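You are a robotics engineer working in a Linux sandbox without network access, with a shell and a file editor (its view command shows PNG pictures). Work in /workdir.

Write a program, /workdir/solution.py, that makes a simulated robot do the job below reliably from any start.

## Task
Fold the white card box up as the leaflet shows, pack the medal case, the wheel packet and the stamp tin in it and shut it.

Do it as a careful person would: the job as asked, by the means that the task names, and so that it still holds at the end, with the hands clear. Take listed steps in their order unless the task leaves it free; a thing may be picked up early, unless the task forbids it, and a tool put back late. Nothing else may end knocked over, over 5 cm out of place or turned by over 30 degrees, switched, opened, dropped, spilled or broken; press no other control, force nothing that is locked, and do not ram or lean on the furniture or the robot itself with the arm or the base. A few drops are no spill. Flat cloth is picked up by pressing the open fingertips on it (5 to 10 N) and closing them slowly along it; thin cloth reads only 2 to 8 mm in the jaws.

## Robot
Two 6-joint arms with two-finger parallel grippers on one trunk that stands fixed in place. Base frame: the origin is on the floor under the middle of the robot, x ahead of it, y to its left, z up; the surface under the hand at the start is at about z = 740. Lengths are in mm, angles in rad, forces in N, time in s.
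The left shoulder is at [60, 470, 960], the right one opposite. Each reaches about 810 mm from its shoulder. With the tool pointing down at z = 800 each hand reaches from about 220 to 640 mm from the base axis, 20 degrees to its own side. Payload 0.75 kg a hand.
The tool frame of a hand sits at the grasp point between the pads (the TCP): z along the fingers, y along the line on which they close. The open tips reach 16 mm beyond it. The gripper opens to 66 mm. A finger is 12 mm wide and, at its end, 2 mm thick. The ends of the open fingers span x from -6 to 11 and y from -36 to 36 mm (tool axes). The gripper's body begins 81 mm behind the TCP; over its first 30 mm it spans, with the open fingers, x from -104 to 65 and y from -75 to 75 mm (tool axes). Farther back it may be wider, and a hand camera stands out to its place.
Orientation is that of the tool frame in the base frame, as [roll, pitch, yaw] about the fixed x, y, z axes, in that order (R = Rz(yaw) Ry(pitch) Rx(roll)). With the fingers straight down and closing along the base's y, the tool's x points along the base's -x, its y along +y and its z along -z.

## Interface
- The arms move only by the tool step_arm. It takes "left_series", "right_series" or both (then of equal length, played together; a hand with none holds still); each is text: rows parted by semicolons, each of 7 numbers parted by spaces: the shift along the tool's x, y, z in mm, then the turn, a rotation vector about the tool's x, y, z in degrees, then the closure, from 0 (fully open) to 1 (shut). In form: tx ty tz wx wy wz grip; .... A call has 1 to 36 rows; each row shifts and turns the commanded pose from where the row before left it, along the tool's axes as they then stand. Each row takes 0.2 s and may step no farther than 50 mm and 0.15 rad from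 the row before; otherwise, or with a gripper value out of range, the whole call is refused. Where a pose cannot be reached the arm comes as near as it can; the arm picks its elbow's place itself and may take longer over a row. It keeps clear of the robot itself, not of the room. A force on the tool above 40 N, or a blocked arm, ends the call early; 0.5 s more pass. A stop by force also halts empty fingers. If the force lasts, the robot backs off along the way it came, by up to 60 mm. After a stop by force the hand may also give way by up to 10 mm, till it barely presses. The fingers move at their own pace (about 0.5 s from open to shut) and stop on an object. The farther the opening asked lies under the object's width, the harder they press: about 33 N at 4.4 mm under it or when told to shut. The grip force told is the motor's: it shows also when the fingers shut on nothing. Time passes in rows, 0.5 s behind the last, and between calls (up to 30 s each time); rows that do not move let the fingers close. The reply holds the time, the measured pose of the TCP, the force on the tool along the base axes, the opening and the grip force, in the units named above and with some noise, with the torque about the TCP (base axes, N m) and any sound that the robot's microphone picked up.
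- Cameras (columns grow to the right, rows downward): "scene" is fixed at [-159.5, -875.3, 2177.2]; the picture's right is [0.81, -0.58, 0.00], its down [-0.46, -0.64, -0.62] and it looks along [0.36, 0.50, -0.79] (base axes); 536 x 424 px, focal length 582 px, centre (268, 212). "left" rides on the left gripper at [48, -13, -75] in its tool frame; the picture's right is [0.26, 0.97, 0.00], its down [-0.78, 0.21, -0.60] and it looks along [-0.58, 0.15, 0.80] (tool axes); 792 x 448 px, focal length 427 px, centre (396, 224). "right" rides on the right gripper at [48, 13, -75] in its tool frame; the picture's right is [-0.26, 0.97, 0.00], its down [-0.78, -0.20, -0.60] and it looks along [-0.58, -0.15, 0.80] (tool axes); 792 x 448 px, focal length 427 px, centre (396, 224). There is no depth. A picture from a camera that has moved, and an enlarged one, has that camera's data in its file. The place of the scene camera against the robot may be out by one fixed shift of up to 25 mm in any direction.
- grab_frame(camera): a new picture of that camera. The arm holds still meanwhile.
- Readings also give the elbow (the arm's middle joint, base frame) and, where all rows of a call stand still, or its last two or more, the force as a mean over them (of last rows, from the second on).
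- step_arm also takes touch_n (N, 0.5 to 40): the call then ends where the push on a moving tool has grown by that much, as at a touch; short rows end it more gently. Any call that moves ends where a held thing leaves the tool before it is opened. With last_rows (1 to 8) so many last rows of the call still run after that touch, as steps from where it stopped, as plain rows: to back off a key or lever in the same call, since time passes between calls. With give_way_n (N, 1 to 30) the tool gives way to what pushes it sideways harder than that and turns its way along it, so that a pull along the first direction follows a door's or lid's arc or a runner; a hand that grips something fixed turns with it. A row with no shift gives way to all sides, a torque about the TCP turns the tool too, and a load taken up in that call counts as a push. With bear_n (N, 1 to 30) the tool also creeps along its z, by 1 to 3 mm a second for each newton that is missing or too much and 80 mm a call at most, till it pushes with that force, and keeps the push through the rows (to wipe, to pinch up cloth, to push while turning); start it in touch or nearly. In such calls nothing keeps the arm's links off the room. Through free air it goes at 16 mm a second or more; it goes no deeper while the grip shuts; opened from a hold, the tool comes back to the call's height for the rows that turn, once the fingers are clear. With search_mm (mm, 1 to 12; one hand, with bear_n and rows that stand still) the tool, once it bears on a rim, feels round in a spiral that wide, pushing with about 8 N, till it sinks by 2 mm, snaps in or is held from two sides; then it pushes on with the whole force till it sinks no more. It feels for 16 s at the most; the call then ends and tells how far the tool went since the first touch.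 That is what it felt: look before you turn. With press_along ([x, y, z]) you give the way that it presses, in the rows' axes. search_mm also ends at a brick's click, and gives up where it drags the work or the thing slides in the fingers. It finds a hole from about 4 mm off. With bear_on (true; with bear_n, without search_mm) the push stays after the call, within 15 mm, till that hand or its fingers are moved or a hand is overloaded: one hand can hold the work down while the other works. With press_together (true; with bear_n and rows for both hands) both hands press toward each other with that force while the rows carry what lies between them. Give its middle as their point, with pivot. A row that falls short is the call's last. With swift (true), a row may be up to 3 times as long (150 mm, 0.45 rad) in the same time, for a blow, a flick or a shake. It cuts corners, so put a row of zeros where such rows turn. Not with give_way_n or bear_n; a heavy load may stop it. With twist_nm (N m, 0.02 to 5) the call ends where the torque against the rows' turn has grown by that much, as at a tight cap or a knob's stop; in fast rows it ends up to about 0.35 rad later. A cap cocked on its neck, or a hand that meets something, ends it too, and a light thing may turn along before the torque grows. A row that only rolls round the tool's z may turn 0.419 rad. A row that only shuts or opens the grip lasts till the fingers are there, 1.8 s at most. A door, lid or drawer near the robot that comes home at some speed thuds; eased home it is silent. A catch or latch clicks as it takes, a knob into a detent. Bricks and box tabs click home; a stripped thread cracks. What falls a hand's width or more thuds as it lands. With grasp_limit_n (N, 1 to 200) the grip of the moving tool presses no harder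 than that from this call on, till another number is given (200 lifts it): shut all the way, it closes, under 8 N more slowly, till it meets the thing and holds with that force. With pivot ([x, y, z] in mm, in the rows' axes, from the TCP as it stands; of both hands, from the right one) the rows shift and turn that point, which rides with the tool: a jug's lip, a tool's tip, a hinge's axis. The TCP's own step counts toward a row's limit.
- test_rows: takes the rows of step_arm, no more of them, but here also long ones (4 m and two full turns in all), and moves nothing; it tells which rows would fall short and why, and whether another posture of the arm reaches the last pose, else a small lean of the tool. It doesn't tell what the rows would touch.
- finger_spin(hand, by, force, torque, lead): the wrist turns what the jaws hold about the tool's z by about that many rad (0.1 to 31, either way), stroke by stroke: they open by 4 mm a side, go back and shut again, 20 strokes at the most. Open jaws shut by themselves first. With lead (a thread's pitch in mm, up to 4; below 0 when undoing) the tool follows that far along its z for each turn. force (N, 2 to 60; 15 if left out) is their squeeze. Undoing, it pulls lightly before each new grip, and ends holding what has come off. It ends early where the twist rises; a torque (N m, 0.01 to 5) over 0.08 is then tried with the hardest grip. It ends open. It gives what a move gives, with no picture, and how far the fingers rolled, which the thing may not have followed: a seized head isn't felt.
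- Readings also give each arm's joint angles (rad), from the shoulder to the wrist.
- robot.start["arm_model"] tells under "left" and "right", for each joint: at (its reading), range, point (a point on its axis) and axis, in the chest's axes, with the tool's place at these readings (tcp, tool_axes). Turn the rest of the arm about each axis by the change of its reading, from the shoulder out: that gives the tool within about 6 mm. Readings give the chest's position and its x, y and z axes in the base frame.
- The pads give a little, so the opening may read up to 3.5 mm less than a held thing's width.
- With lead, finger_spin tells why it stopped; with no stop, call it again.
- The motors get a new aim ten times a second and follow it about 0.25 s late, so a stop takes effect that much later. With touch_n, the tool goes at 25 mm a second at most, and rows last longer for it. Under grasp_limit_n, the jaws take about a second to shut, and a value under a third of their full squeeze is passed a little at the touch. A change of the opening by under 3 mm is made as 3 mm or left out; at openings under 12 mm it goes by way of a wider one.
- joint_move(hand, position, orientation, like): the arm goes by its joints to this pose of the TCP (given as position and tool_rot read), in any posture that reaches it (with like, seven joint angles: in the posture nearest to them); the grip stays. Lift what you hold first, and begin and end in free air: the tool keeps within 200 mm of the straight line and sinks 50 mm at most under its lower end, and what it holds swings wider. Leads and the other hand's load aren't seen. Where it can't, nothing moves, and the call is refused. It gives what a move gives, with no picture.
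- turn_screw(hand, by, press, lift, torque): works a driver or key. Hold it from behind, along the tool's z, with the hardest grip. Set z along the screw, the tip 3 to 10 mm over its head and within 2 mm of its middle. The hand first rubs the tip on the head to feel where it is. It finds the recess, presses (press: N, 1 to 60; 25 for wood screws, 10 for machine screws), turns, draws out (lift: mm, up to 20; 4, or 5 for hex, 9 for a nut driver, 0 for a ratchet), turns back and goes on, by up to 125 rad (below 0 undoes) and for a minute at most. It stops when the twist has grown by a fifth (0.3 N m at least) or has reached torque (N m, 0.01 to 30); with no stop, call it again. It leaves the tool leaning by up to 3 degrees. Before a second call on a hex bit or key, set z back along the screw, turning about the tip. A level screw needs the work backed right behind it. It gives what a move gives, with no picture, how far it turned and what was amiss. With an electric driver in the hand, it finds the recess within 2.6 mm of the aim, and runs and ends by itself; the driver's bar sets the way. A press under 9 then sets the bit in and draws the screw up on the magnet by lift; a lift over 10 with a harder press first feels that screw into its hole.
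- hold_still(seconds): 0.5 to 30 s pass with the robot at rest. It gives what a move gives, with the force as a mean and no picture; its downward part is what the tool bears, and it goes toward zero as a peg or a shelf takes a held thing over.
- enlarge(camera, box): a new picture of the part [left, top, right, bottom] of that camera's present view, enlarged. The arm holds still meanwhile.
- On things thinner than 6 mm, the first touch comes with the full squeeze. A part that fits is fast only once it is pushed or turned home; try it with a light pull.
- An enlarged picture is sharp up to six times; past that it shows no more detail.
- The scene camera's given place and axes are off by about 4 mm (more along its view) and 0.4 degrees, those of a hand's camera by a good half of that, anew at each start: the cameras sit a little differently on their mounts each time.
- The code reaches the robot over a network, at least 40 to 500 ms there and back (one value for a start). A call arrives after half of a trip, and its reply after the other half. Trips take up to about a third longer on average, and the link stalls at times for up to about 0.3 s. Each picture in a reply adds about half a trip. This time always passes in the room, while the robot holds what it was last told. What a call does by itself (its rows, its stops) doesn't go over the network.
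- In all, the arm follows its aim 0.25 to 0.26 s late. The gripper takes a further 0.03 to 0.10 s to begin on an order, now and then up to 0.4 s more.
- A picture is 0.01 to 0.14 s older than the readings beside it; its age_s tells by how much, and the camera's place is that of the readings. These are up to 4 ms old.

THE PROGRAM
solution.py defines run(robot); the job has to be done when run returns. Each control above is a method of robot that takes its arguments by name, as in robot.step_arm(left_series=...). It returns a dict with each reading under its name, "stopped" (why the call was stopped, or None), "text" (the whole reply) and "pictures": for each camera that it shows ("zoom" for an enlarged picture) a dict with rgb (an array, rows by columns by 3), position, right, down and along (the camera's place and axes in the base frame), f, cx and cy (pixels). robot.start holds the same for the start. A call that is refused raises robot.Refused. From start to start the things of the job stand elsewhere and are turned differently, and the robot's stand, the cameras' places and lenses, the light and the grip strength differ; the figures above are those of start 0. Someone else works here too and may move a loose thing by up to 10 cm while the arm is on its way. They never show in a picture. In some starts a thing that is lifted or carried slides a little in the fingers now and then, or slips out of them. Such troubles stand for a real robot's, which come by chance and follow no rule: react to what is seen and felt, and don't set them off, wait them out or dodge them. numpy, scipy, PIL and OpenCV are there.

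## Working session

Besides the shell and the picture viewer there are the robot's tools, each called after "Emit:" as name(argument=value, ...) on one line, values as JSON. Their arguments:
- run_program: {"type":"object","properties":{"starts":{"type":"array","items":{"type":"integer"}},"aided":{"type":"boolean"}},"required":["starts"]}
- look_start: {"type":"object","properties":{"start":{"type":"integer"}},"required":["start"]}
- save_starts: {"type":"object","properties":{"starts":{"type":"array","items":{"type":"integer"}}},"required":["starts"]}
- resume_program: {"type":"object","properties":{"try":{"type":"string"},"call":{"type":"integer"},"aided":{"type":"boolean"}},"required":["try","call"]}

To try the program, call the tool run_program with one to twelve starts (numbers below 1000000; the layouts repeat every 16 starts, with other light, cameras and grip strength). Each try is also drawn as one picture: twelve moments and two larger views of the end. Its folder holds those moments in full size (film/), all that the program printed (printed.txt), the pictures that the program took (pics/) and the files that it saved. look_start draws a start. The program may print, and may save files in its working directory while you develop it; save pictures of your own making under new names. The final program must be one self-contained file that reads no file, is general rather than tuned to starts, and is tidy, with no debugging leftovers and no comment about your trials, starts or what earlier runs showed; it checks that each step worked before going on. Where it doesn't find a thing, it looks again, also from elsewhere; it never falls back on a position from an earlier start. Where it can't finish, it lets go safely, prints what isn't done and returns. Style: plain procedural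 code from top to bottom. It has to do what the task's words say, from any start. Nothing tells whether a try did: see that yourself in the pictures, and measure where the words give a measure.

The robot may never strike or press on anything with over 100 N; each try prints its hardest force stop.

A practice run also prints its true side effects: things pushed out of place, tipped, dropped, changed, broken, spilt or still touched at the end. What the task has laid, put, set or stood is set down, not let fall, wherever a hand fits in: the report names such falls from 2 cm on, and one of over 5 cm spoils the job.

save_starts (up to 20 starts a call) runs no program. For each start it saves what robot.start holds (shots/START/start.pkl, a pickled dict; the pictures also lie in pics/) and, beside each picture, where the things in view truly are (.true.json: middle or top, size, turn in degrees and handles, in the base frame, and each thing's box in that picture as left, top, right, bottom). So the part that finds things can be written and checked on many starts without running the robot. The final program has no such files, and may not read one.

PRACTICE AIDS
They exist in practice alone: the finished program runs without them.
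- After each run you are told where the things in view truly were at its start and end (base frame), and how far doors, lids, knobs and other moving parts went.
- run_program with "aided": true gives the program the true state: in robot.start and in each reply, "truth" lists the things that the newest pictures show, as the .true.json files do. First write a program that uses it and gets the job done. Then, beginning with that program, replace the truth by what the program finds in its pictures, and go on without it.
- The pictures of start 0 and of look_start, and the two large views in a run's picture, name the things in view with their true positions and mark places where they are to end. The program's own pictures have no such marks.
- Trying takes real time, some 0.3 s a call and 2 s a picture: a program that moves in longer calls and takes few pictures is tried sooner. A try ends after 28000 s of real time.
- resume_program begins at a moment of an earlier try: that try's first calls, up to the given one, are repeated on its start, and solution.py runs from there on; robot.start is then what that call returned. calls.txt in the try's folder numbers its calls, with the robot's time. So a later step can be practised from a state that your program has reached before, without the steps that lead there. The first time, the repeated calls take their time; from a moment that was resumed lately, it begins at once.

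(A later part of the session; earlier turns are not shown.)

View /workdir/pics/s.png

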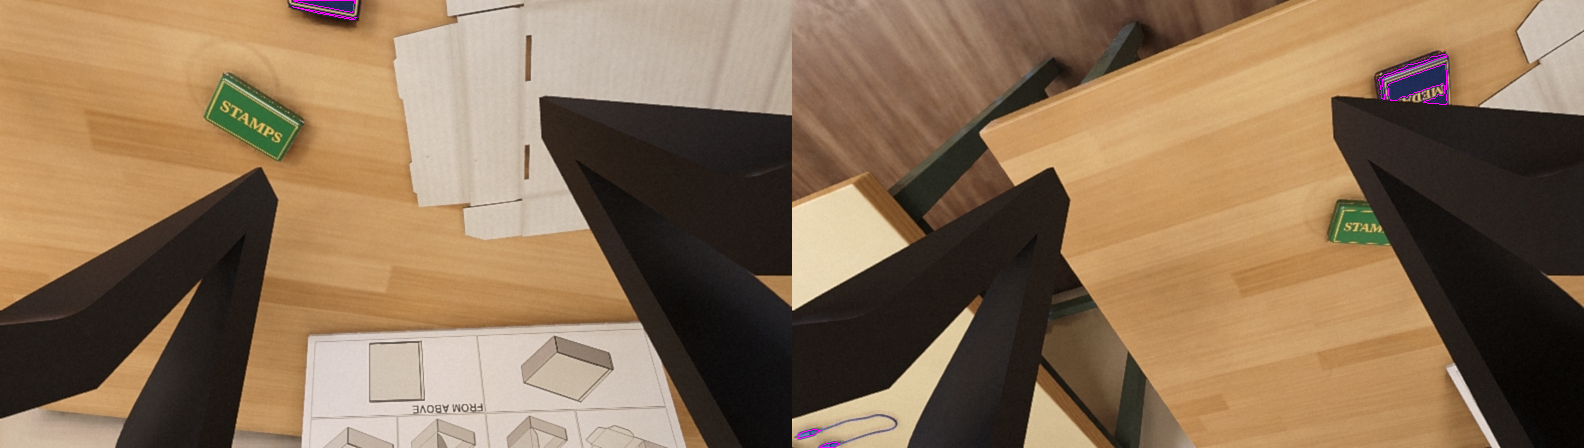

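```bash
cd /workdir/tool; ls ../runs/082_start20/pics | grep png | sed -n '16,36p' | tr '\n' ' '; cat > /tmp/m.py <<'EOF'
from vis import *
import glob
fs=sorted(glob.glob('/workdir/runs/082_start20/pics/*.png'))[22:34]
row=[]
for f in fs:
    im=cv2.imread(f)[...,::-1].copy(); v={'rgb':cv2.GaussianBlur(im.astype('f4'),(0,0),.8)}; m=coloured(v,*COLOURS['medal case']); im[m>0]=(255,0,255); im=cv2.resize(im,(396,224),interpolation=cv2.INTER_AREA); cv2.putText(im,f[-14:],(5,20),0,.6,(255,255,0),2); row.append(im)
out(np.vstack([np.hstack(row[i:i+4]) for i in (0,4,8)]))
EOF
./py /tmp/m.py
```

```text
058_right.png 063_right.png 067_right.png 071_right.png 072_scene.png 075_right.png 079_right.png 082_left.png 086_left.png 090_right.png 095_right.png 099_right.png 104_left.png 108_right.png 113_right.png 118_left.png 122_right.png 127_left.png 132_right.png 139_right.png 145_right.png 
```

View /workdir/pics/s.png

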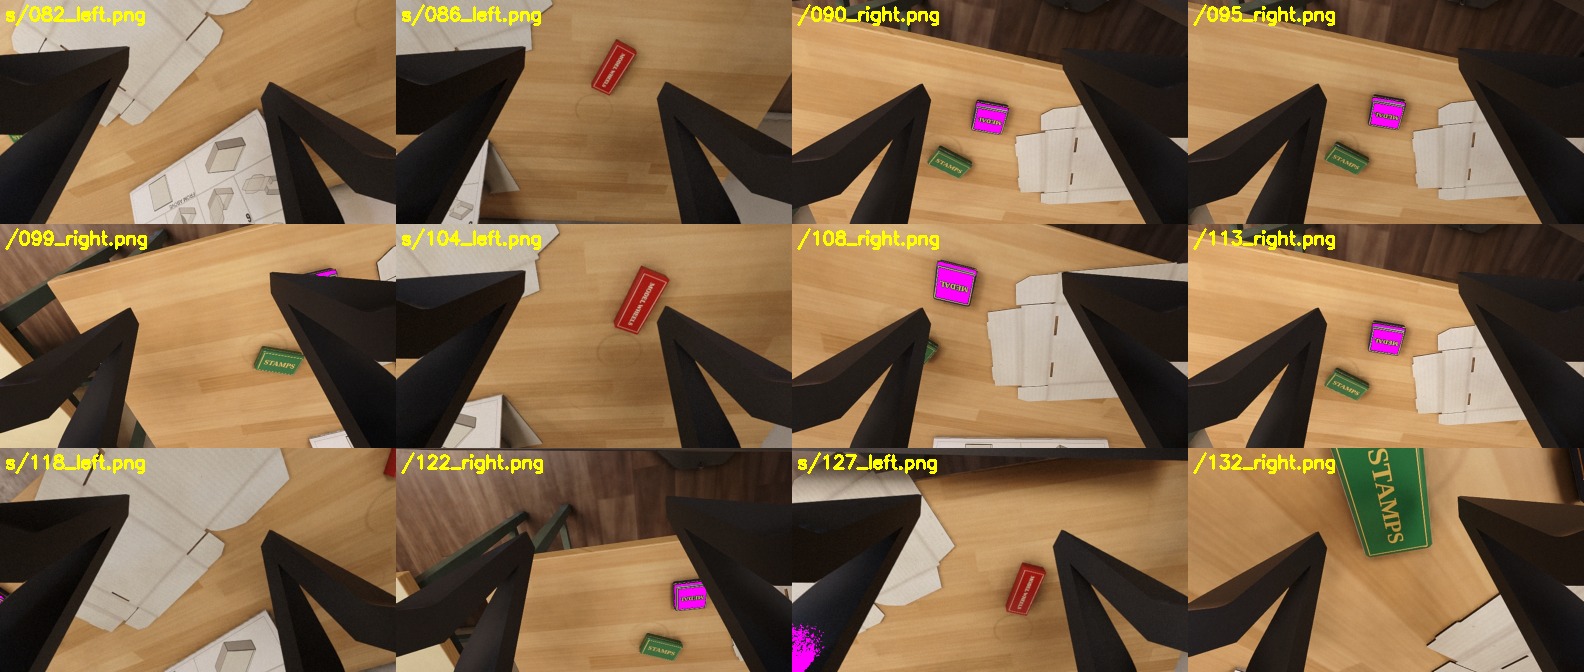

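```bash
cd /workdir/tool && cat > /tmp/e8.py <<'EOF'
from ed import *
sub("""    found = cv2.morphologyEx(coloured(view, *COLOURS[name]), cv2.MORPH_OPEN, np.ones((2, 2)))
""","""    sight, bright = state['sight'].get(view['name'], view['clear']) > 0, view['rgb'].max(2)
    dark = bright < 0.3 * np.percentile(bright, 85)
    found = cv2.morphologyEx(coloured(view, *COLOURS[name]), cv2.MORPH_OPEN, np.ones((2, 2)))
    found &= sight | (view['name'] == 'scene')
""")
sub("""    votes = np.where(blob, 1, -view['clear']).astype('f4')
""","""    votes = np.where(blob, 1, -view['clear'] * ~dark).astype('f4')
""")
sub("""(outline(place) & blob).sum() / (outline(place) | blob).sum()""","""(outline(place) & (blob | (dark & sight))).sum() / (outline(place) | blob).sum()""")
sub("""        if quality > 0.7:
            end = end - np.append(np.clip((seen - expected)[:2], -25, 25), [0, 0])
""","""        if quality > 0.7 and np.linalg.norm((seen - expected)[:2]) < 35:
            end = end - np.append((seen - expected)[:2], [0, 0])
""")
EOF
./py /tmp/e8.py; ./mk.py stop=4; cat > /tmp/m.py <<'EOF'
from vis import *
import glob,json
for f in sorted(glob.glob('/workdir/runs/08[12]*/survey.pkl')):
    d=pickle.load(open(f,'rb')); state.update({k:d[k] for k in('errors','box','goods','leaflet')}); lay=int(f.split('start')[1].split('/')[0])
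    vs=[unslim(v) for v in d['views']]; state['sight']={h:past_fingers([v for v in vs if v['name']==h]) for h in HANDS}
    T={t['name']:t for g in glob.glob('/workdir/shots/%d/pics/*.true.json'%(lay%16)) for t in json.load(open(g))['things']}; off=state['box'][:2]-T['white card box']['centre'][:2]
    s=''
    for n in GOODS:
        s+=' |'
        for v in vs[-4:]+vs[:1]:
            p,q=find_good(v,n)
            if q>.6: s+=' %s%.2f(%.0f,%.0f)'%(v['name'][0],q,np.linalg.norm(p[:2]-off-T[n]['centre'][:2]),57*wrap((p[3]-np.radians(T[n]['yaw']))*symmetry(n))/symmetry(n))
    print(lay,s.replace('0.',''))
EOF
./py /tmp/m.py
```

```text
14  | l98(2,-0) l94(3,0) s87(5,3) | s81(2,-4) | r78(3,8)
16  | l95(1,0) | r81(3,-2) r84(3,-4) s65(2,18) | r75(1,-10)
18  | l94(4,0) s92(4,-2) | r84(4,1) r79(2,5) |
22  | | r90(1,-2) s66(1,8) | r80(7,3)
24  | l91(8,1) s86(5,-2) | l94(18,82) s70(5,12) | r87(10,-0)
25  | l98(4,-2) s86(3,6) | r93(3,-1) r87(2,4) |
27  | l96(2,0) s83(4,7) | r81(3,-6) r87(6,3) s81(3,-3) | r85(4,-1)
29  | s89(8,-2) | r86(7,-1) s69(2,-19) | r80(7,-1) r76(4,2)
17  | l96(5,-0) s79(5,6) | r76(2,-0) s80(6,-15) | r79(3,0) s71(6,26)
19  | l95(2,1) s96(1,0) | r83(5,-4) s75(0,-19) | s69(2,18)
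20  | l96(8,-0) s88(10,-4) | r83(2,2) s81(1,7) | s69(1,-2)
21  | l94(1,0) s94(2,1) | r72(6,2) s72(9,11) | s64(4,16)
23  | l98(2,0) s83(2,1) | r86(11,4) s76(5,9) | r90(6,2)
26  | l78(4,0) s87(7,1) | r84(5,4) s83(5,5) | r95(5,2) s73(4,23)
28  | l96(2,1) s79(5,8) | r97(1,0) s77(10,-0) | r88(1,-5)
30  | l98(2,0) l94(1,-2) s88(4,5) | | r73(5,1)
31  | l98(7,-1) s85(9,-1) | r93(7,1) | r73(7,-12) r75(3,12)
40  | l91(7,1) s91(1,-2) | l92(5,-7) | r89(10,1)
```

```bash
cd /workdir; ls; ls runs | tail -15; wc -l src/*; grep -n "STOP\b\|^STOP\|CHEAT" solution.py | head
```

```text
__pycache__
dev
pics
runs
shots
solution.py
src
src_082
start0
tool
tools_truth.py
081_start22
081_start24
081_start25
081_start27
081_start29
082_start17
082_start19
082_start20
082_start21
082_start23
082_start26
082_start28
082_start30
082_start31
082_start40
  104 src/a_base.py
   98 src/b_model.py
  181 src/c_vision.py
  121 src/d_room.py
  166 src/d_shape.py
  147 src/e_plan.py
  223 src/f_motion.py
  154 src/g_look.py
  445 src/h_skills.py
  432 src/i_job.py
 2071 total
```

```bash
cd /workdir; cat src/i_job.py
```

```text
# ---------------------------------------------------------------- folding the box

SIGNS = {'+': 1, '-': -1}
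LID_SPOTS = [(0, 190), (30, 190), (-30, 190)]
BASE_SPOTS = [(0, 0), (0, 30), (0, -30), (30, 0), (-30, 0)]


def pry_lid(attempt):
    """Lift the flat lid by pressing a pad against the edge of a wing, and crease it so that it stays off the table."""
    hand, force, top = state['lid hand'], min(10.0 + 1.5 * attempt, 14.0), 68

    def pose(option, angle, out=0.0, height=0.0, inward=0.0, upward=0.0):
        side, T = option
        Q, t = panel_frames({'lid': angle})['lid']
        normal = vec(0.367 * side, 0.93, 0)
        return pad_at(t + Q @ (vec(100 * side, 269.3, -CARD / 2) + out * normal) + height * UP, T, -normal, 30.0,
                      Q @ (upward * UP - inward * normal))

    def plan(side):
        normal = vec(0.367 * side, 0.93, 0)
        along = np.cross(UP, normal)
        Q = rot(np.radians(6) * along)
        options = [(0.1 * abs(tilt) + (2 if side == state['way'] * (-1) ** attempt else 0),
                    (side, axes(Q @ lean(tilt, along), roll * Q @ normal)))
                   for tilt in range(-20, 21, 10) for roll in (1, -1)]
        return plan_pair(hand, options, lambda each: [(pose(each, angle), [card_shape({'lid': min(angle, 55)}, NAMES)])
                                                      for angle in (0, 30, 55)], [(33 * side, 108)], [90])

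    _, option, hold = arrange(lambda: cheapest(plan(side) for side in (1, -1)))
    travel(hand, pose(option, 0, 10, 90))
    move(hand, pose(option, 0, 10, 12))
    trim(hand)
    press(other_hand(hand), hold, 15)
    move(hand, pose(option, 0, 10), pose(option, 0, 10, upward=-8), step=3)
    move_both({hand: [pose(option, 0, inward=force, upward=-6)],
               **braced(0.5 * force * vec(0.367 * option[0], 0.93, 0))}, step=3)
    move(hand, *[pose(option, angle, inward=force * min(1, 1.6 - angle / 65), upward=min(angle / 15, 1.3))
                 for angle in (0, 0, 2, 4, 7, 10, *np.linspace(15, top, 9))], step=4)
    wait(20)
    move_both({hand: [pose(option, 0.7 * top, inward=3), pose(option, 0.6 * top, 10), pose(option, 0.6 * top, 25, 40)],
               **braced(NO_PUSH)}, step=4)
    state['folds']['lid'] = 31.0
    unpress()


def crease_lid(attempt):
    """Make the lid stand higher than it does."""
    if not can_carry():
        return pry_lid(attempt)
    top = np.clip(state['folds']['lid'] / 0.6 + 42, 70, 100)
    course = [{}, {'back': 0, 'lid': top, 'flap': state['folds']['flap'] + 5}]
    hand, grip, hold = arrange(lambda: plan_pinch(state['lid hand'], 'flap', [(0, (0, 305), -90)], course, 40,
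                                                  [(0, 108), (0, 55)]))
    pinch(hand, grip, 40)
    press(other_hand(hand), hold)
    lead(hand, grip, course[1:])
    wait(20)
    lead(hand, grip, [{'lid': sprung(top) - 5}])
    release(hand, 40)
    unpress()


def rock(hold):
    """Press the creased lid flat, which tips the rest of the blank up so that its panels can be pinched."""
    press(state['lid hand'], hold, 16, 60)
    state['folds'].update(rocked(13))
    look([state['front hand']])
    if state['folds']['tilt'] < 8:
        unpress()
        look()
        crease_lid(0)
        raise Trouble('the blank does not tip up')


def roll_side(sign):
    """Fold a side wall up and over by turning the wrist, with its front ear for a handle."""
    side, top = 'side' + sign, 155
    choices = [(0.3 * (15 - turn), (116 * SIGNS[sign], -118), 90 + turn * SIGNS[sign]) for turn in (15, 8, 0)]
    course = [rocked(13), {**rocked(22), 'front ear' + sign: 0}, {side: top}]
    hand, grip, hold = arrange(lambda: plan_pinch(state['front hand'], 'front ear' + sign, choices, course, 60,
                                                  LID_SPOTS))
    rock(hold)
    pinch(hand, grip, 60)
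    lead(hand, grip, course[1:])
    wait(25)
    lead(hand, grip, [{side: 100}, {side: sprung(top), **rocked(17)}])
    release(hand)
    state['folds'][side] = 82.0
    unpress()


def raise_side(sign, attempt):
    if state['folds']['side' + sign] < 50:
        return roll_side(sign)
    push_panel('side' + sign, 146, [(126 * SIGNS[sign], y) for y in (0, -40, 40)],
               [(-40 * SIGNS[sign], y) for y in (0, 45, -45)] + [(0, 55), (0, -55)], 3, 30)


def fold_ear(name, attempt):
    side, end = SIGNS[name[-1]], -1 if name.startswith('front') else 1
    push_panel(name, min(156 + 6 * attempt, 166), [(97 * side, 125.5 * end - 2.5)],
               [(-20 * side, -20 * end), (20 * side, -45 * end), (-40 * side, 30 * end), (-40 * side, -45 * end)], 1, 25)


def straighten_side(sign, attempt):
    push_panel('side' + sign, 96 + 2 * attempt, [(126 * SIGNS[sign], y) for y in (0, -40, 40)],
               [(-30 * SIGNS[sign], y) for y in (0, 45, -45)] + [(0, 45), (0, -45)], 3, 10 + 10 * min(attempt, 2))


def crease_front(attempt):
    """Pinch the inner wall so deep that its own crease stays flat, and crease the top and the foot of the front wall."""
    choices = [(0.2 * abs(turn), (0, -131), 90 + turn) for turn in range(-30, 31, 15)]
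    rolled, lifted = {'front': 6, 'top': 122}, {'front': 66, 'top': 62}
    course = [rocked(13), {'tilt': 0, 'lid': 20, 'front': 8, 'top': 50, 'inner': 0}, rolled, lifted]

    def plan():
        first = plan_pinch(state['front hand'], 'top', choices, course[:1], 60, LID_SPOTS)
        second = plan_pinch(state['front hand'], 'top', choices, course, 60)
        third = plan_pinch(state['front hand'], 'top', [(0, *second[2][1:3])] if second[2] else [],
                           [rolled, lifted], 0, [(0, 108), (0, 60)])
        return max(first[0], second[0], third[0]), *second[1:3], first[3], third[3]

    hand, grip, lid_hold, back_hold = arrange(plan)
    rock(lid_hold)
    pinch(hand, grip, 60)
    tilt = state['folds']['tilt']
    unpress()
    state['folds']['tilt'] = tilt
    lead(hand, grip, course[1:2])
    press(state['lid hand'], back_hold)
    lead(hand, grip, [rolled], lambda folds: -3 * UP)
    wait(25)
    move_both(braced(-3 * Y))
    lead(hand, grip, [lifted], lambda folds: 6 * Y)
    wait(20)
    lead(hand, grip, [{'front': 36, 'top': 66}])
    move_both(braced(NO_PUSH))
    release(hand)
    unpress()


def front_axes(tilt):
    return axes(lean(tilt, Y), state['way'] * Y)


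def front_pad(angle, radius, push):
    """The outer pad of the open hand pushing on the front wall."""
    Q, t = panel_frames({'front': angle})['front']
    return pad_at(t + Q @ vec(0, -81.5 - radius, -CARD / 2), front_axes(50), Y, 66.0, push * Q[:, 2])


def tuck_pose(dip, height):
    """The outer tip on the front wall at this height, the inner one on the inner wall, which dips below level."""
    a = np.radians(dip)
    y, z = 8.3 + 33 * np.cos(a) + 1.5 * np.sin(a), 49.5 - height - 33 * np.sin(a) + 1.5 * np.cos(a)
    return pad_at(vec(0, -83, height), front_axes(np.degrees(np.arctan2(z, y))), Y, np.hypot(y, z), 3 * Y)


def astride(y, z, tilt, opening, down=0.0):
    """The hand astride the front wall."""
    T = front_axes(tilt)
    return at(vec(0, y, z) - 3.5 * T[:, 0], T, opening, -down * UP)


def tuck_front(attempt):
    """Raise the front wall, roll the inner wall over the ears and squeeze its tabs into their slots."""
    hand, start = state['front hand'], state['folds']['front']
    rolled = start > 75 and state['folds']['top'] + state['folds']['inner'] > 145
    shapes = [card_shape({'front': 90, 'top': 90, 'inner': 90}, NAMES)]

    def steps(_):
        return [(pose, shapes) for pose in (front_pad(min(start, 80) - 10, 40, 0), tuck_pose(-25, 26),
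                                            astride(-79, 17, -14, 30))]

    hold = arrange(lambda: plan_pair(hand, [(0, 'astride')], steps, [(0, 42), (0, 48)]))[2]
    press(other_hand(hand), hold, 18)
    if rolled:
        travel(hand, astride(-66, 100, 0, 54))
        trim(hand)
        move(hand, astride(-66, 22, 0, 54), astride(-75, 20, 0, 14), step=5, loose=True)
    else:
        first = front_pad(min(start, 80) - 10, 40, 0)
        outside = (first[0] - 30 * box_frame(state['box'])[0] @ Y, *first[1:])
        travel(hand, raised(outside, 70))
        move(hand, outside, first, step=6)
        trim(hand)
        rising = [front_pad(a, r, (a - 30) / 20) for a, r in ((35, 37), (45, 37), (55, 37), (65, 37), (75, 37),
                                                              (83, 35), (89, 32)) if a > min(start, 80)]
        extra = follow(hand, rising, 8)
        tucking = [tuck_pose(*each) for each in ((-25, 26), (-10, 26), (5, 25), (20, 24), (35, 23), (48, 22))]
        extra = follow(hand, [pad_at(vec(0, -83, 27), front_axes(52), Y, 66.0, 3 * Y), *tucking], 12, extra)
        move(hand, (*tucking[-1][:2], 14.0, tucking[-1][3] + extra), loose=True)
        wait(1)
    state['folds'].update(front=90.0, top=90.0, inner=90.0)
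    state['clicked'] = False
    move(hand, astride(-75, 20, 0, 28), step=3, loose=True)
    for tilt in (-12, -16, -20):
        move(hand, astride(-79, 17, -14, 30, 2), step=3, loose=True)
        move(hand, astride(-79, 17, -14, 0, 2), loose=True)
        # Rocking the squeezing hand upright lifts the tabs over the base; rocking it back draws them into the slots.
        move(hand, astride(-79, 17, -8, 0, 2), astride(-77.5, 17, -2, 0, 2), astride(-77, 17, 2, 0, 2), step=2, loose=True)
        move(hand, *[astride(-78 + 0.25 * each, 17, each, 0, 8) for each in (-3, -7, tilt)], step=1.5, loose=True)
        state['locked'] = state['clicked']
        move(hand, astride(-75, 20, 0, 28), step=3, loose=True)
        if state['locked']:
            break
    move(hand, astride(-75, 100, 0, 34), loose=True)
    if not state['locked']:
        state['folds'].update(front=54.0, top=75.0, inner=35.0)
    unpress()


def set_walls():
    """See to it that all four ears are folded in and both side walls stand upright."""
    folds = lambda name: state['folds'][name]
    for name in NAMES[3:7]:
        insist('fold the ears in', lambda k: fold_ear(name, k), lambda: folds(name) > 80)
    for sign in '+-+':
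        insist('set the side walls upright', lambda k: straighten_side(sign, k), lambda: folds('side' + sign) > 79, 2, False)


def lock_front(attempt):
    if state['folds']['top'] + state['folds']['inner'] < 50:
        return crease_front(attempt)
    set_walls()
    tuck_front(attempt)


def roll_wing(sign, attempt):
    """Fold a wing of the lid over by turning the wrist."""
    if state['folds']['lid'] + state['folds']['back'] < 15:
        return crease_lid(attempt)
    name, top, lid = 'wing' + sign, 112, state['folds']['lid']
    choices = [(0.2 * abs(15 - turn), (108 * SIGNS[sign], 248), -90 - turn * SIGNS[sign]) for turn in (0, 15, 30)]
    course = [{}, {'lid': 44}, {name: top}]
    hand, grip, hold = arrange(lambda: plan_pinch(state['lid hand'], name, choices, course, 40, BASE_SPOTS))
    press(other_hand(hand), hold)
    pinch(hand, grip, 40)
    lead(hand, grip, course[1:])
    wait(15)
    lead(hand, grip, [{name: sprung(top)}, {'lid': max(lid, 27)}])
    release(hand)
    unpress()


def fold_flap(attempt):
    """Pinch the flap and fold it so far that it will spring against the front wall from inside."""
    if not can_carry():
        return crease_lid(attempt)
    top = 108 + 8 * attempt if state['folds']['flap'] < 62 else 25
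    course = [{}, {'back': 0, 'lid': 7, 'flap': top}]
    choices = [(0.2 * abs(turn), (0, 306), turn - 90) for turn in range(-30, 31, 15)]
    hand, grip, hold = arrange(lambda: plan_pinch(state['lid hand'], 'flap', choices, course, 40, BASE_SPOTS))
    press(other_hand(hand), hold)
    pinch(hand, grip, 40)
    lead(hand, grip, course[1:])
    wait(25)
    lead(hand, grip, [{'flap': 62, 'lid': 11}])
    release(hand)
    unpress()


def press_wing(sign, attempt):
    """Press a wing down on the lid, which sinks to the table under it."""
    lid = state['folds']['lid']
    push_panel('wing' + sign, min(154 + 4 * attempt, 162), [(112 * SIGNS[sign], y) for y in (195, 182, 210)], BASE_SPOTS,
               4 + attempt, 25, lambda angle: {'back': 0, 'lid': np.interp(angle, (80, 112), (lid, 0))})
    state['folds']['lid'] = min(lid, 8)


def crease_back(attempt):
    """Draw the lid up by its flap, keeping it taut so that the back wall folds and the lid stays straight."""
    top = min(82 + 4 * attempt, 88)
    course = [{}, {'back': 25, 'lid': 10}, {'back': top, 'lid': 6, 'flap': state['folds']['flap'] - 14}]
    choices = [(0.2 * abs(turn), (0, 303), turn - 90) for turn in range(-30, 31, 15)]
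    hand, grip, hold = arrange(lambda: plan_pinch(state['lid hand'], 'flap', choices, course, 40, [(0, 52), (0, 40)]))
    press(other_hand(hand), hold, 17)
    pinch(hand, grip, 40)
    lead(hand, grip, course[1:], lambda folds: -9 * min(1, folds['back'] / 20) * lean(90 - folds['back'] - 10, -Y))
    wait(25)
    lead(hand, grip, [{'back': sprung(top - 15), 'lid': 15, 'flap': state['folds']['flap'] + 4}])
    release(hand)
    unpress()


def fold_box():
    folds = lambda name: state['folds'][name]
    clear_way(work_places()[0])
    insist('lift the lid off the table', crease_lid, lambda: folds('lid') > 24)
    shift_box(work_places()[0])
    for sign in SIGNS:
        insist('raise the side walls', lambda k: raise_side(sign, k), lambda: folds('side' + sign) > 65)
    set_walls()
    insist('crease the front wall', crease_front, lambda: folds('front') > 22 and folds('top') + folds('inner') > 50, 2, False)
    insist('lock the front wall', lock_front, lambda: state['locked'], 5)
    for sign in SIGNS:
        insist('fold the wings up', lambda k: roll_wing(sign, k), lambda: folds('wing' + sign) > 48)
    insist('fold the flap', fold_flap, lambda: 48 < folds('flap') < 78, 2, False)
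    for sign in SIGNS:
        insist('fold the wings in', lambda k: press_wing(sign, k), lambda: folds('wing' + sign) > 87, 2, False)
    insist('raise the back wall', crease_back, lambda: folds('back') > 32, 3, False)


# ---------------------------------------------------------------- packing and shutting

SLOTS = {'wheel packet': (-22, 31), 'stamp tin': (-31, -26), 'medal case': (43, -23)}


def packed(name):
    R, origin = box_frame(state['box'])
    corners = (good_corners(name, state['goods'][name]) - origin) @ R
    return np.all(np.abs(corners[:, :2] - [0, 4]) < [77.5, 71])


def slot(name):
    """A good's place in the box, which is on the side that it comes from."""
    R, origin = box_frame(state['box'])
    x, y = state['way'] * vec(*SLOTS[name])
    return np.append(origin + R @ vec(x, state['wheel side'] * y + 2, CARD), state['box'][2])


def plan_packing():
    """The cost of the hardest of the moves that pack the box and shut it."""
    before, cost = dict(state['goods']), plan_shutting()[0]
    for name in GOODS:
        cost = max(cost, plan_good(name, slot(name))[0]) if cost < np.inf else cost
        state['goods'][name] = slot(name)
    state['goods'] = before
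    return (cost,)


def closing_pose(back, lid, forth=0.0, down=0.0, off=0.0):
    """The upper tip of the open hand on the lid's outer face, the lower one no nearer than the back wall."""
    Q, t = panel_frames({'back': back, 'lid': lid})['lid']
    point = t + Q @ vec(0, 129.7 + 52, -2.5 - off)
    tilt = min(62, np.degrees(np.arccos(np.clip((83.5 - point[1]) / 66, 0, 1))))
    T = axes(lean(tilt, -Y), state['way'] * Y)
    return at(point + 33 * state['way'] * T[:, 1] - 3.5 * T[:, 0], T, 66.0, -forth * Y - down * UP)


def front_tip(y, z, tilt, forth=0.0, down=0.0):
    T = front_axes(tilt)
    return at(vec(0, y - 2, z) - 3.5 * T[:, 0], T, 0.0, forth * Y - down * UP)


def behind_lid(height):
    """The open hand well behind the back wall, from where it can reach in under the lid."""
    p, *rest = closing_pose(state['folds']['back'], state['folds']['lid'], off=10)
    return p + box_frame(state['box'])[0] @ vec(0, 105 - state['folds']['back'] / 3, height), *rest


def plan_shutting():
    pusher = (behind_lid(50), closing_pose(state['folds']['back'], state['folds']['lid']), closing_pose(90, 28),
              closing_pose(90, 92), backed(closing_pose(90, 60), 60))
    stop = (front_tip(-135, 110, 40), front_tip(-83, 42, 45), front_tip(-70, 56, 30))
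    return (max(judge(state[hand], [(pose, []) for pose in poses])[0]
                for hand, poses in (('lid hand', pusher), ('front hand', stop))),)


def shut_lid(attempt):
    """One hand swings the back wall and the lid over; the other keeps the box in place and guides the flap in."""
    pusher, stop = state['lid hand'], state['front hand']
    back, lid = state['folds']['back'], state['folds']['lid']
    travel(stop, front_tip(-130, 90, 45))
    move(stop, front_tip(-92, 42, 45))
    trim(stop)
    move(stop, front_tip(-83, 42, 45))
    travel(pusher, behind_lid(50))
    move(pusher, behind_lid(15), closing_pose(back, lid, off=10))
    trim(pusher)
    move(pusher, closing_pose(max(back, 50), lid), closing_pose(70, lid + 4, 1, 1), step=4)
    move_both({pusher: [closing_pose(90, max(28, lid + 10), 3, 2)], stop: [front_tip(-83, 42, 45, 3, 1)]}, step=4)
    move(pusher, closing_pose(90, 45, 3, 3), closing_pose(90, 60, 2, 3), step=3)
    move_both({pusher: [closing_pose(90, 60, 0, 3)], stop: [front_tip(-88, 42, 45), front_tip(-108, 56, 32)]}, step=3)
    move(pusher, closing_pose(90, 69, 0, 3), step=3)
    move_both({pusher: [closing_pose(90, 69, 4, 3)], stop: [front_tip(-70, 56, 30, 4)]}, step=3)
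    move(pusher, closing_pose(90, 81, 4, 6), step=3)
    move_both({pusher: [closing_pose(90, 81, 0, 6)], stop: [front_tip(-80, 62, 30), front_tip(-95, 70, 35)]}, step=3)
    move(pusher, closing_pose(90, 92, 0, 10), step=3)
    wait(20)
    state['folds'].update(back=90.0, lid=90.0, flap=90.0)
    move_both({pusher: [closing_pose(90, 60), backed(closing_pose(90, 60), 60)],
               stop: [backed(front_tip(-95, 70, 35), 60)]}, step=4)


def insist(what, action, done, tries=4, needed=True, check=look):
    """Do an action, which is told how often it was tried before, until done says that it has worked."""
    for attempt in range(tries):
        if done():
            return
        try:
            action(attempt)
            if check:
                check()
        except (Trouble, state['robot'].Refused) as trouble:
            print('Trying to %s: %s.' % (what, trouble))
            let_go()
            look()
    if needed and not done():
        raise Failure('could not %s' % what)


def pack_box():
    for name in GOODS:
        draw_out(name)
    insist('set the box within reach', lambda k: arrange(plan_packing), lambda: plan_packing()[0] < EASY + 6, 3, False, None)
    for name in GOODS:
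        insist('pack the ' + name, lambda k: move_good(name, slot(name)), lambda: packed(name), check=None)


def shut_box():
    look()
    insist('shut the lid', shut_lid, lambda: state['folds']['back'] + state['folds']['lid'] > 175, 1)


def run(robot):
    parts = [(survey, 'finding the things'), (fold_box, 'folding the box'), (pack_box, 'packing the goods'),
             (shut_box, 'shutting the box')]
    begin(robot)
    try:
        while parts:
            parts[0][0]()
            parts.pop(0)
    except (Failure, Trouble, robot.Refused) as reason:
        print('Stopped: %s. Not done: %s.' % (reason, ', '.join(what for _, what in parts)))
        let_go()
    try:
        park(*HANDS)
    except (Trouble, robot.Refused) as reason:
        print('The hands are not parked: %s.' % reason)
```

```bash
cd /workdir; cat src/h_skills.py
```

```text
# ---------------------------------------------------------------- holding, pinching and pushing card

# Points on the edges of the shut fingers, from the middle of their tips.
SHUT = np.array([[np.interp(d, (0, 18, 42, 60), x), side * np.interp(d, (0, 18, 42, 60), (2, 12, 22, 28)), -d]
                 for x in ((-2, -9, -20, -22), (9, 13, 20, 22)) for side in (-1, 1) for d in range(0, 61, 3)])


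def sprung(degrees):
    """About where a crease comes to rest after it was held at this angle."""
    return 0.6 * degrees - 4


def rocked(degrees):
    """The folds with the lid flat on the table and the rest of the blank tipped up."""
    return {'tilt': degrees, 'back': 0.0, 'lid': degrees}


def hold_pose(hold, height=CARD, push=NO_PUSH):
    spot, T, opening = hold
    return at(vec(*spot, height) - lowest_corner(T), T, opening, push)


def plan_pair(hand, options, steps_of, spots, headings=range(0, 360, 30)):
    """The best of the options for a hand, and how the other holds the card down at one of the spots meanwhile."""
    cost, option, swept = choose(hand, options, steps_of)
    if option is None or not spots:
        return cost, hand, option, None
    steps = steps_of(option)
    shapes = [(Q, t, np.where(standing(Q, t), 3.0, -99.0)) for k in (0, len(steps) // 2, -1) for Q, t, _ in steps[k][1]]
    holds = [(0.5 * k + 0.04 * tilt + 0.08 * (56 - opening),
              (spot, axes(lean(tilt, level(heading)), roll * level(heading + 90)), opening))
             for k, spot in enumerate(spots) for tilt in (10, 25, 40) for heading in headings for roll in (1, -1)
             for opening in (56.0, 30.0, 8.0)]
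    extra, hold, _ = choose(other_hand(hand), holds,
                            lambda each: [(hold_pose(each), shapes), (hold_pose(each, 60), shapes[:1])], swept)
    return cost + extra, hand, option, hold


def press(hand, hold, force=16.0, clear=14.0):
    """Press the card to the table with both finger tips, which touch nothing above the height clear."""
    travel(hand, hold_pose(hold, 110))
    move(hand, hold_pose(hold, clear))
    trim(hand)
    state['holder'], state['hold'] = hand, hold_pose(hold, CARD, -force * UP)
    move(hand, hold_pose(hold), state['hold'], step=3)


def braced(push):
    """The holder's move that keeps its hold and adds a push along the table, given in the box frame."""
    p, R, opening, down = state['hold']
    return {state['holder']: [(p, R, opening, down + box_frame(state['box'])[0] @ push)]}


def unpress():
    move(state['holder'], raised(state['hold'], 0), raised(state['hold'], 110))
    if state['folds']['tilt']:
        state['folds'].update(tilt=0.0, lid=22.0)
    state['holder'] = None


def stages(course, step):
    """Sets of fold angles that lead through a course of such, in steps of at most so many degrees."""
    result = [{**state['folds'], **course[0]}]
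    for goal in course[1:]:
        start = result[-1]
        count = int(np.ceil(max(abs(goal[name] - start[name]) for name in goal) / step + 1e-3))
        result += [{**start, **{name: start[name] + (goal[name] - start[name]) * (k + 1) / count for name in goal}}
                   for k in range(count)]
    return result


def pinch_pose(grip, folds, push=NO_PUSH):
    """The pose that pinches a panel at a spot, along a heading in the flat blank, steep enough to clear the table."""
    name, spot, heading, roll = grip
    Q, t = panel_frames({**state['folds'], **folds})[name]
    tip, T = Q @ vec(*spot, 0) + t, axes(Q @ level(heading), roll * Q[:, 2])
    lack = np.radians(47 * (1 - tip[2] / 110)) + np.arcsin(np.clip(T[2, 2], -1, 1))
    if lack > 0:
        T = rot(lack * unit(np.cross(UP, T[:, 2]))) @ T
    return at(tip - 2.5 * T[:, 0], T, 0.0, push)


def lined_up(grip, folds, opening, farther=0.0):
    """The open hand before the edge that it is to pinch."""
    return backed(pinch_pose(grip, folds), (80 if grip[0] == 'top' else 50) + farther, opening)


def plan_pinch(hand, name, choices, course, opening, spots=(), headings=range(0, 360, 30)):
    """Plan to pinch a panel by one of the choices (price, spot, heading) and lead it through a course of folds."""
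    shaped = [(folds, [card_shape(folds, NAMES)]) for folds in stages(course, 45)]

    def steps(grip):
        return [(pose, shaped[0][1]) for pose in (lined_up(grip, course[0], opening),
                                                  backed(pinch_pose(grip, course[0]), 0, opening))] \
            + [(pinch_pose(grip, folds), shapes) for folds, shapes in shaped]

    options = [(price, (name, spot, heading, roll)) for price, spot, heading in choices for roll in (1, -1)]
    return plan_pair(hand, options, steps, spots, headings)


def check_pinch(hand, name):
    if not 0.7 < jaws(hand) < 7:
        raise Trouble('the fingers do not hold the %s' % name.rstrip('+-'))


def pinch(hand, grip, opening):
    pose = pinch_pose(grip, {})
    travel(hand, raised(lined_up(grip, {}, opening, 20), 25))
    move(hand, lined_up(grip, {}, opening))
    trim(hand)
    move(hand, backed(pose, 0, opening))
    move(hand, pose)
    check_pinch(hand, grip[0])


def lead(hand, grip, course, push_of=lambda folds: NO_PUSH):
    """Lead the pinched panel through a course of folds."""
    way = stages([{}, *course], 10)[1:]
    move(hand, *[pinch_pose(grip, folds, push_of(folds)) for folds in way], step=6)
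    state['folds'] = way[-1]
    check_pinch(hand, grip[0])


def release(hand, opening=30.0):
    pose = pose_aimed(hand)
    move(hand, backed(pose, 0, opening), loose=True)
    move(hand, backed(pose, 75, opening), loose=True)


def poke(folds, name, spot, T):
    """Where the shut finger tips are when they touch a panel's outer face at spot.

    Gives the place of the tips, the way into the face, and how far from spot the fingers really touch."""
    Q, t = panel_frames({**state['folds'], **folds})[name]
    fingers = vec(*spot, 0) + SHUT @ T.T @ Q
    depth = np.where(within(PANELS[name][3], fingers), fingers[:, 2], -np.inf)
    place = np.maximum(Q @ vec(*spot, -CARD / 2 - depth.max()) + t, [-np.inf, -np.inf, 6])
    return place, Q[:, 2], np.linalg.norm(fingers[depth.argmax(), :2] - spot)


def push_panel(name, top, targets, spots, force, seconds, giving=lambda angle: {}):
    """Push a panel on to the angle top with shut finger tips and keep it there, while the other hand holds the card.

    giving tells how other folds give way meanwhile."""
    start = state['folds'][name]
    course = [{**giving(angle), name: angle} for angle in (start - 14, (start + top) / 2, top)]
    shapes, options = [card_shape(folds, [name, *giving(top)]) for folds in course], []
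    for target in targets:
        for tilt, heading, turn in np.ndindex(3, 12, 8):
            T = axes(lean(15 + 14 * tilt, level(30 * heading)), level(45 * turn))
            places, _, astray = zip(*[poke(folds, name, target, T) for folds in course])
            options.append((0.15 * (max(astray) + astray[-1]) + 0.5 * tilt, (target, T, places)))

    def steps(option):
        return [(at(place, option[1]), [shape]) for place, shape in zip(option[2], shapes)]

    def arc(angle, push=0.0):
        place, inward, _ = poke({**giving(angle), name: angle}, name, target, T)
        return at(place, T, 0.0, push * inward)

    hand, (target, T, _), hold = arrange(lambda: cheapest(plan_pair(each, options, steps, spots) for each in HANDS))
    press(other_hand(hand), hold, 14)
    travel(hand, raised(arc(start - 14), 80))
    move(hand, raised(arc(start - 14), 20))
    trim(hand)
    move(hand, arc(start - 14), *[arc(start + (top - start) * k / 10, force * min(k / 4, 1)) for k in range(11)], step=4)
    wait(seconds)
    free = max(start - 14, sprung(top) - 22)
    back = [arc(angle) for angle in np.linspace(top, free, 8)]
    heights = np.maximum.accumulate([pose[0][2] for pose in back])
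    move(hand, *[raised(pose, z - pose[0][2]) for pose, z in zip(back, heights)], raised(arc(free), 80), step=6)
    state['folds'][name] = max(start + 4, sprung(top) + 3)
    unpress()


# ---------------------------------------------------------------- moving the goods


def grasp_pose(place, grip, opening, height=0.0):
    """The pose that holds a good at place, or this much higher."""
    turn, tilt, bank = grip
    T = rot_z(place[3] + turn) @ rot_x(np.radians(bank)) @ axes(lean(tilt, X), Y)
    return place[:3] + (6 + 0.35 * abs(bank) + height) * UP - TIP * T[:, 2] - 3 * T[:, 0], T, opening, NO_PUSH


def plan_good(name, goal):
    """The hand, its grip and the good's yaw at the goal, for taking a good to the place goal."""
    place, size, shapes = state['goods'].pop(name), GOODS[name], [card_shape({})]
    options = [(0.1 * abs(tilt) + 0.7 * abs(bank), ((turn, tilt, bank), goal + [0, 0, 0, flip - turn]))
               for turn in np.arange(symmetry(name)) * 2 * np.pi / symmetry(name)
               for tilt in range(-40, 41, 10) for bank in (0, 12, -12) for flip in (0, np.pi)]

    def steps(option):
        return [(grasp_pose(where, option[0], opening, height), shapes) for where, opening, height in
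                ((place, 66, 0), (place, 66, 80), *((option[1], size[1] + 6, height) for height in (120, 60, 0)))]

    plan = cheapest(plan_pair(hand, options, steps, ()) for hand in HANDS)
    state['goods'][name] = place
    return plan


def draw_out(name):
    """If a good lies too near the robot's trunk to be grasped, draw it out with the finger tips on its top."""
    if state['goods'][name][0] > 245:
        return
    place = state['goods'].pop(name)
    options = [(0.1 * tilt, axes(lean(tilt, -X), level(turn))) for tilt in (20, 30, 40, 50) for turn in (90, 270)]

    def pose(T, part, height, push=0.0):
        tip = place[:3] + vec(part * (280 - place[0]), 0, GOODS[name][2] + height) - lowest_corner(T)
        return tip - TIP * T[:, 2], T, 20.0, push * (0.4 * part * X - UP)

    _, hand, T, _ = cheapest(plan_pair(each, options, lambda T: [(pose(T, part, height), [card_shape({})])
                                                                 for part, height in ((0, 0), (1, 60))], ())
                             for each in HANDS)
    state['goods'][name] = place
    if T is None:
        raise Trouble('the %s is out of reach' % name)
    park(other_hand(hand))
    travel(hand, pose(T, 1, 60))
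    move(hand, pose(T, 0, 12))
    trim(hand)
    move(hand, pose(T, 0, 0), pose(T, 0, 0, 5), pose(T, 1, 0, 5), pose(T, 1, 60), step=5)
    state['goods'][name] = vec(280, *place[1:])
    seek_good(name)


def pick(name, goal):
    """Grasp a good in a way that allows setting it down at goal; gives the hand, its grip and the two places."""
    for _ in range(6):
        draw_out(name)
        place = state['goods'][name]
        _, hand, option, _ = plan_good(name, goal)
        if option is None:
            raise Trouble('the %s is out of reach' % name)
        grip, end = option
        park(other_hand(hand))
        travel(hand, grasp_pose(place, grip, 66, 100))
        move(hand, grasp_pose(place, grip, 66, 36))
        trim(hand)
        seek_good(name, [take_view(hand)])
        seen = state['goods'][name]
        turn = wrap((seen[3] - place[3]) * symmetry(name)) / symmetry(name)
        if np.linalg.norm((seen - place)[:2]) < 25 and abs(turn) < 0.25:
            place = vec(*seen[:3], place[3] + turn)
            move(hand, grasp_pose(place, grip, 66, 24), grasp_pose(place, grip, 66), step=4)
            move(hand, grasp_pose(place, grip, 0), grasp_limit_n=12)
            wait(1)
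            if abs(jaws(hand) + 1 - GOODS[name][1]) > 4:
                raise Trouble('the fingers do not hold the %s' % name)
            return hand, grip, place, end
    raise Trouble('the %s does not stay in its place' % name)


def carry_good(hand, name, grip, start, end):
    """Carry the grasped good from start to above end, no higher than what lies between asks for."""
    (p0, R0, *_), (p1, R1, *_) = grasp_pose(start, grip, 0), grasp_pose(end, grip, 0)
    turns = np.linspace(inverse(hand, p0, R0, strict=False), inverse(hand, p1, R1, strict=False), 25)
    poses = [(p, forward(hand, q)[1], 0.0, NO_PUSH) for p, q in zip(np.linspace(p0, p1, 25), turns)]
    shapes, size = [card_shape({})], GOODS[name]
    lattice = np.array([[x, y, 0.25] for x in np.linspace(-0.5, 0.5, 7) for y in np.linspace(-0.5, 0.5, 4)])
    held = (start[:3] + lattice * size @ rot_z(start[3]).T - p0) @ R0

    def lack(pose):
        q = inverse(hand, *pose[:2])
        load = np.c_[pose[0] + held @ pose[1].T, np.full(len(held), 9.0)]
        return 999 if q is None else tightness(np.vstack([load, balls(hand, q, size[1])]), shapes)

    heights = [min(range(16, 260, 10), key=lambda height: lack(raised(pose, height)) + 0.01 * height) for pose in poses]
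    way = [raised(pose, max(heights[max(0, k - 1):k + 2])) for k, pose in enumerate(poses)]
    move(hand, way[0], step=6)
    move(hand, *way[1:], step=14)


def move_good(name, goal):
    """Pick a good up and set it down at the place goal."""
    hand, grip, start, end = pick(name, goal)
    del state['goods'][name]
    try:
        carry_good(hand, name, grip, start, end)
        trim(hand)
        pose = grasp_pose(end, grip, 0)
        expected = end + np.append(pose_now(hand)[0] - pose[0], 0)
        seen, quality = find_good(take_view(hand), name, expected[2])
        if quality > 0.7 and np.linalg.norm((seen - expected)[:2]) < 35:
            end = end - np.append((seen - expected)[:2], [0, 0])
        move(hand, (vec(*grasp_pose(end, grip, 0)[0][:2], pose_aimed(hand)[0][2]), *pose[1:]))
        move(hand, grasp_pose(end, grip, 0, 10), step=6)
        trim(hand)
        move(hand, grasp_pose(end, grip, 0), step=3)
        move(hand, grasp_pose(end, grip, GOODS[name][1] + 6), loose=True)
        move(hand, grasp_pose(end, grip, GOODS[name][1] + 6, 75), loose=True, grasp_limit_n=200)
    finally:
        state['goods'][name] = vec(*tips(pose_now(hand))[:2], goal[2], end[3])
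    seek_good(name, [take_view(hand)])


# ---------------------------------------------------------------- moving the box

RIM = np.array([[side * x, y, CARD] for side in (1, -1) for x, y in ((85, -190), (135, -140), (135, 135), (122, 260),
                                                                     (65, 325))])


def places_between(start, goal, count):
    return start + np.outer(np.linspace(0, 1, count), np.append((goal - start)[:2], wrap(goal[2] - start[2])))


def rim(box):
    R, origin = box_frame(box)
    return origin + RIM @ R.T


def room_for(box):
    """Whether the box would lie on the table and off the leaflet at this place."""
    R, origin = box_frame(box)
    return cdist(origin + np.outer((-110, 0, 190), R @ Y), state['table']).min(1).max() < 45 \
        and all(gaps(rim(box), Q[None], t[None], *span).min() > 25 for Q, t, *span in state['leaflet'])


def work_places(turning=True):
    """Places for the box, turned anew or as it is, the handiest first."""
    way = state['way']
    turns = np.radians(np.arange(-24, 25, 12)) if turning else [wrap(state['box'][2] - np.arccos(way))]
    places = sorted(((x, y, turn) for x in range(335, 490 if turning else 540, 25) for y in range(-155, 95, 35)
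                     for turn in turns), key=lambda each: np.linalg.norm((each - vec(410, -50, 0)) * [1, 0.5, 150]))
    places = [vec(x, way * y, wrap(turn + np.arccos(way))) for x, y, turn in places]
    return [place for place in places if room_for(place)] or [state['box']]


def way_gaps(points, goal):
    """How far points lie from the card's way to the place goal, and from where a hand works before its front there."""
    before = goal - 110 * box_frame(goal)[0] @ Y
    return np.min([card_gaps(points, box) for box in (*places_between(state['box'], goal, 6), before)], axis=0)


def clear_way(goal):
    """Put aside the goods that lie where the box is to go."""
    def put_aside(name):
        draw_out(name)
        place, spots = state['goods'][name], state['table']
        others = [each[:3] for other, each in state['goods'].items() if other != name]
        spots = spots[np.abs(cdist(spots, [shoulder(hand) for hand in HANDS]).min(1) - 440) < 130]
        room = np.min([way_gaps(spots, goal).clip(0, 80), cdist(spots, others).min(1) - 35]
                      + [gaps(spots, Q[None], t[None], *span)[:, 0] - 20 for Q, t, *span in state['leaflet']], axis=0)
        for k in np.argsort(0.04 * np.linalg.norm(spots - place[:3], axis=1) - room):
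            if room[k] > 50 and plan_good(name, np.append(spots[k], 0))[0] < EASY:
                return move_good(name, np.append(spots[k], 0))
        raise Trouble('there is no room for the %s' % name)

    for name in GOODS:
        insist('put the %s aside' % name, lambda attempt: put_aside(name),
               lambda: way_gaps(good_corners(name, state['goods'][name]), goal).min() > 12, 2, False, None)


def can_carry():
    """Whether the flap stands high enough to be pinched."""
    Q, t = panel_frames(state['folds'])['flap']
    return (Q @ vec(0, 305, 0) + t)[2] > (16 if state['folds']['flap'] > 35 else 28)


def carried(pose, box):
    """A pose as it would be if the box took the hand along to the place box."""
    (R0, origin0), (R1, origin1) = box_frame(state['box']), box_frame(box)
    return origin1 + R1 @ R0.T @ (pose[0] - origin0), R1 @ R0.T @ pose[1], pose[2], pose[3]


def plan_carry(goal):
    """The grip on the flap by which the box can be drawn to the place goal, or None."""
    options = [(0.1 * abs(turn), ('flap', (0, 305), turn - 90, roll)) for turn in range(-45, 46, 15) for roll in (1, -1)]
    return choose(state['lid hand'], options,
                  lambda grip: [(carried(backed(pinch_pose(grip, {}), distance, 40), box), [])
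                                for box in places_between(state['box'], goal, 3) for distance in (0, 75)])[1]


def carry_box(goal):
    """Pinch the flap and draw the box over the table to the place goal."""
    hand, grip = state['lid hand'], plan_carry(goal)
    if grip is None:
        raise Trouble('the flap is out of reach')
    pinch(hand, grip, 40)
    move(hand, *[carried(pinch_pose(grip, {}), box) for box in places_between(state['box'], goal, 7)])
    state['box'] = goal
    release(hand, 40)


def slide_box(goal):
    """Press on the flat blank and slide it over the table to the place goal; it keeps its yaw."""
    end = vec(*goal[:2], state['box'][2])
    options = [(0.02 * abs(y - 40) + 0.04 * tilt, ((0, y), axes(lean(tilt, level(heading)), level(heading + 90)), 56.0))
               for y in (-40, 40, 180) for tilt in (10, 25) for heading in range(0, 360, 30)]

    def steps(hold):
        return [(carried(hold_pose(hold, height), box), []) for box in (state['box'], end) for height in (CARD, 110)]

    _, hand, hold, _ = cheapest(plan_pair(each, options, steps, ()) for each in HANDS)
    if hold is None:
        raise Trouble('the blank is out of reach')
    park(other_hand(hand))
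    press(hand, hold, 8)
    way = np.append((end - state['box'])[:2], 0)
    drawing = (*state['hold'][:3], 4 * way / max(10, np.linalg.norm(way)) - 8 * UP)
    state['hold'] = carried(state['hold'], end)
    move(hand, drawing, carried(drawing, end), state['hold'], step=5)
    state['box'] = end
    unpress()


def shift_box(goal):
    """Bring the box to the place goal."""
    clear_way(goal)
    if can_carry():
        carry_box(goal)
    else:
        slide_box(goal)
    look()


def better_place(plan, bound):
    """A place for the box at which a plan costs less than bound, or None."""
    here, goal = state['box'], None
    for k, place in enumerate(work_places(can_carry())[:120]):
        if bound < EASY - 6 + 0.1 * k:
            break
        state['box'] = place
        cost = plan()[0] + 0.05 * k
        state['box'] = here
        if cost < bound and (not can_carry() or plan_carry(place)):
            goal, bound = place, cost
    return goal


def arrange(plan):
    """Make a plan, which gives its cost first; where that is high, first move the box to where it is lower."""
    best = plan()
    for _ in range(2 if can_carry() else 4):
        goal = better_place(plan, best[0] - 6) if best[0] > EASY else None
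        if goal is None:
            break
        shift_box(goal)
        best = plan()
    if best[0] == np.inf:
        raise Trouble('the hands cannot get at the card')
    return best[1:]
```

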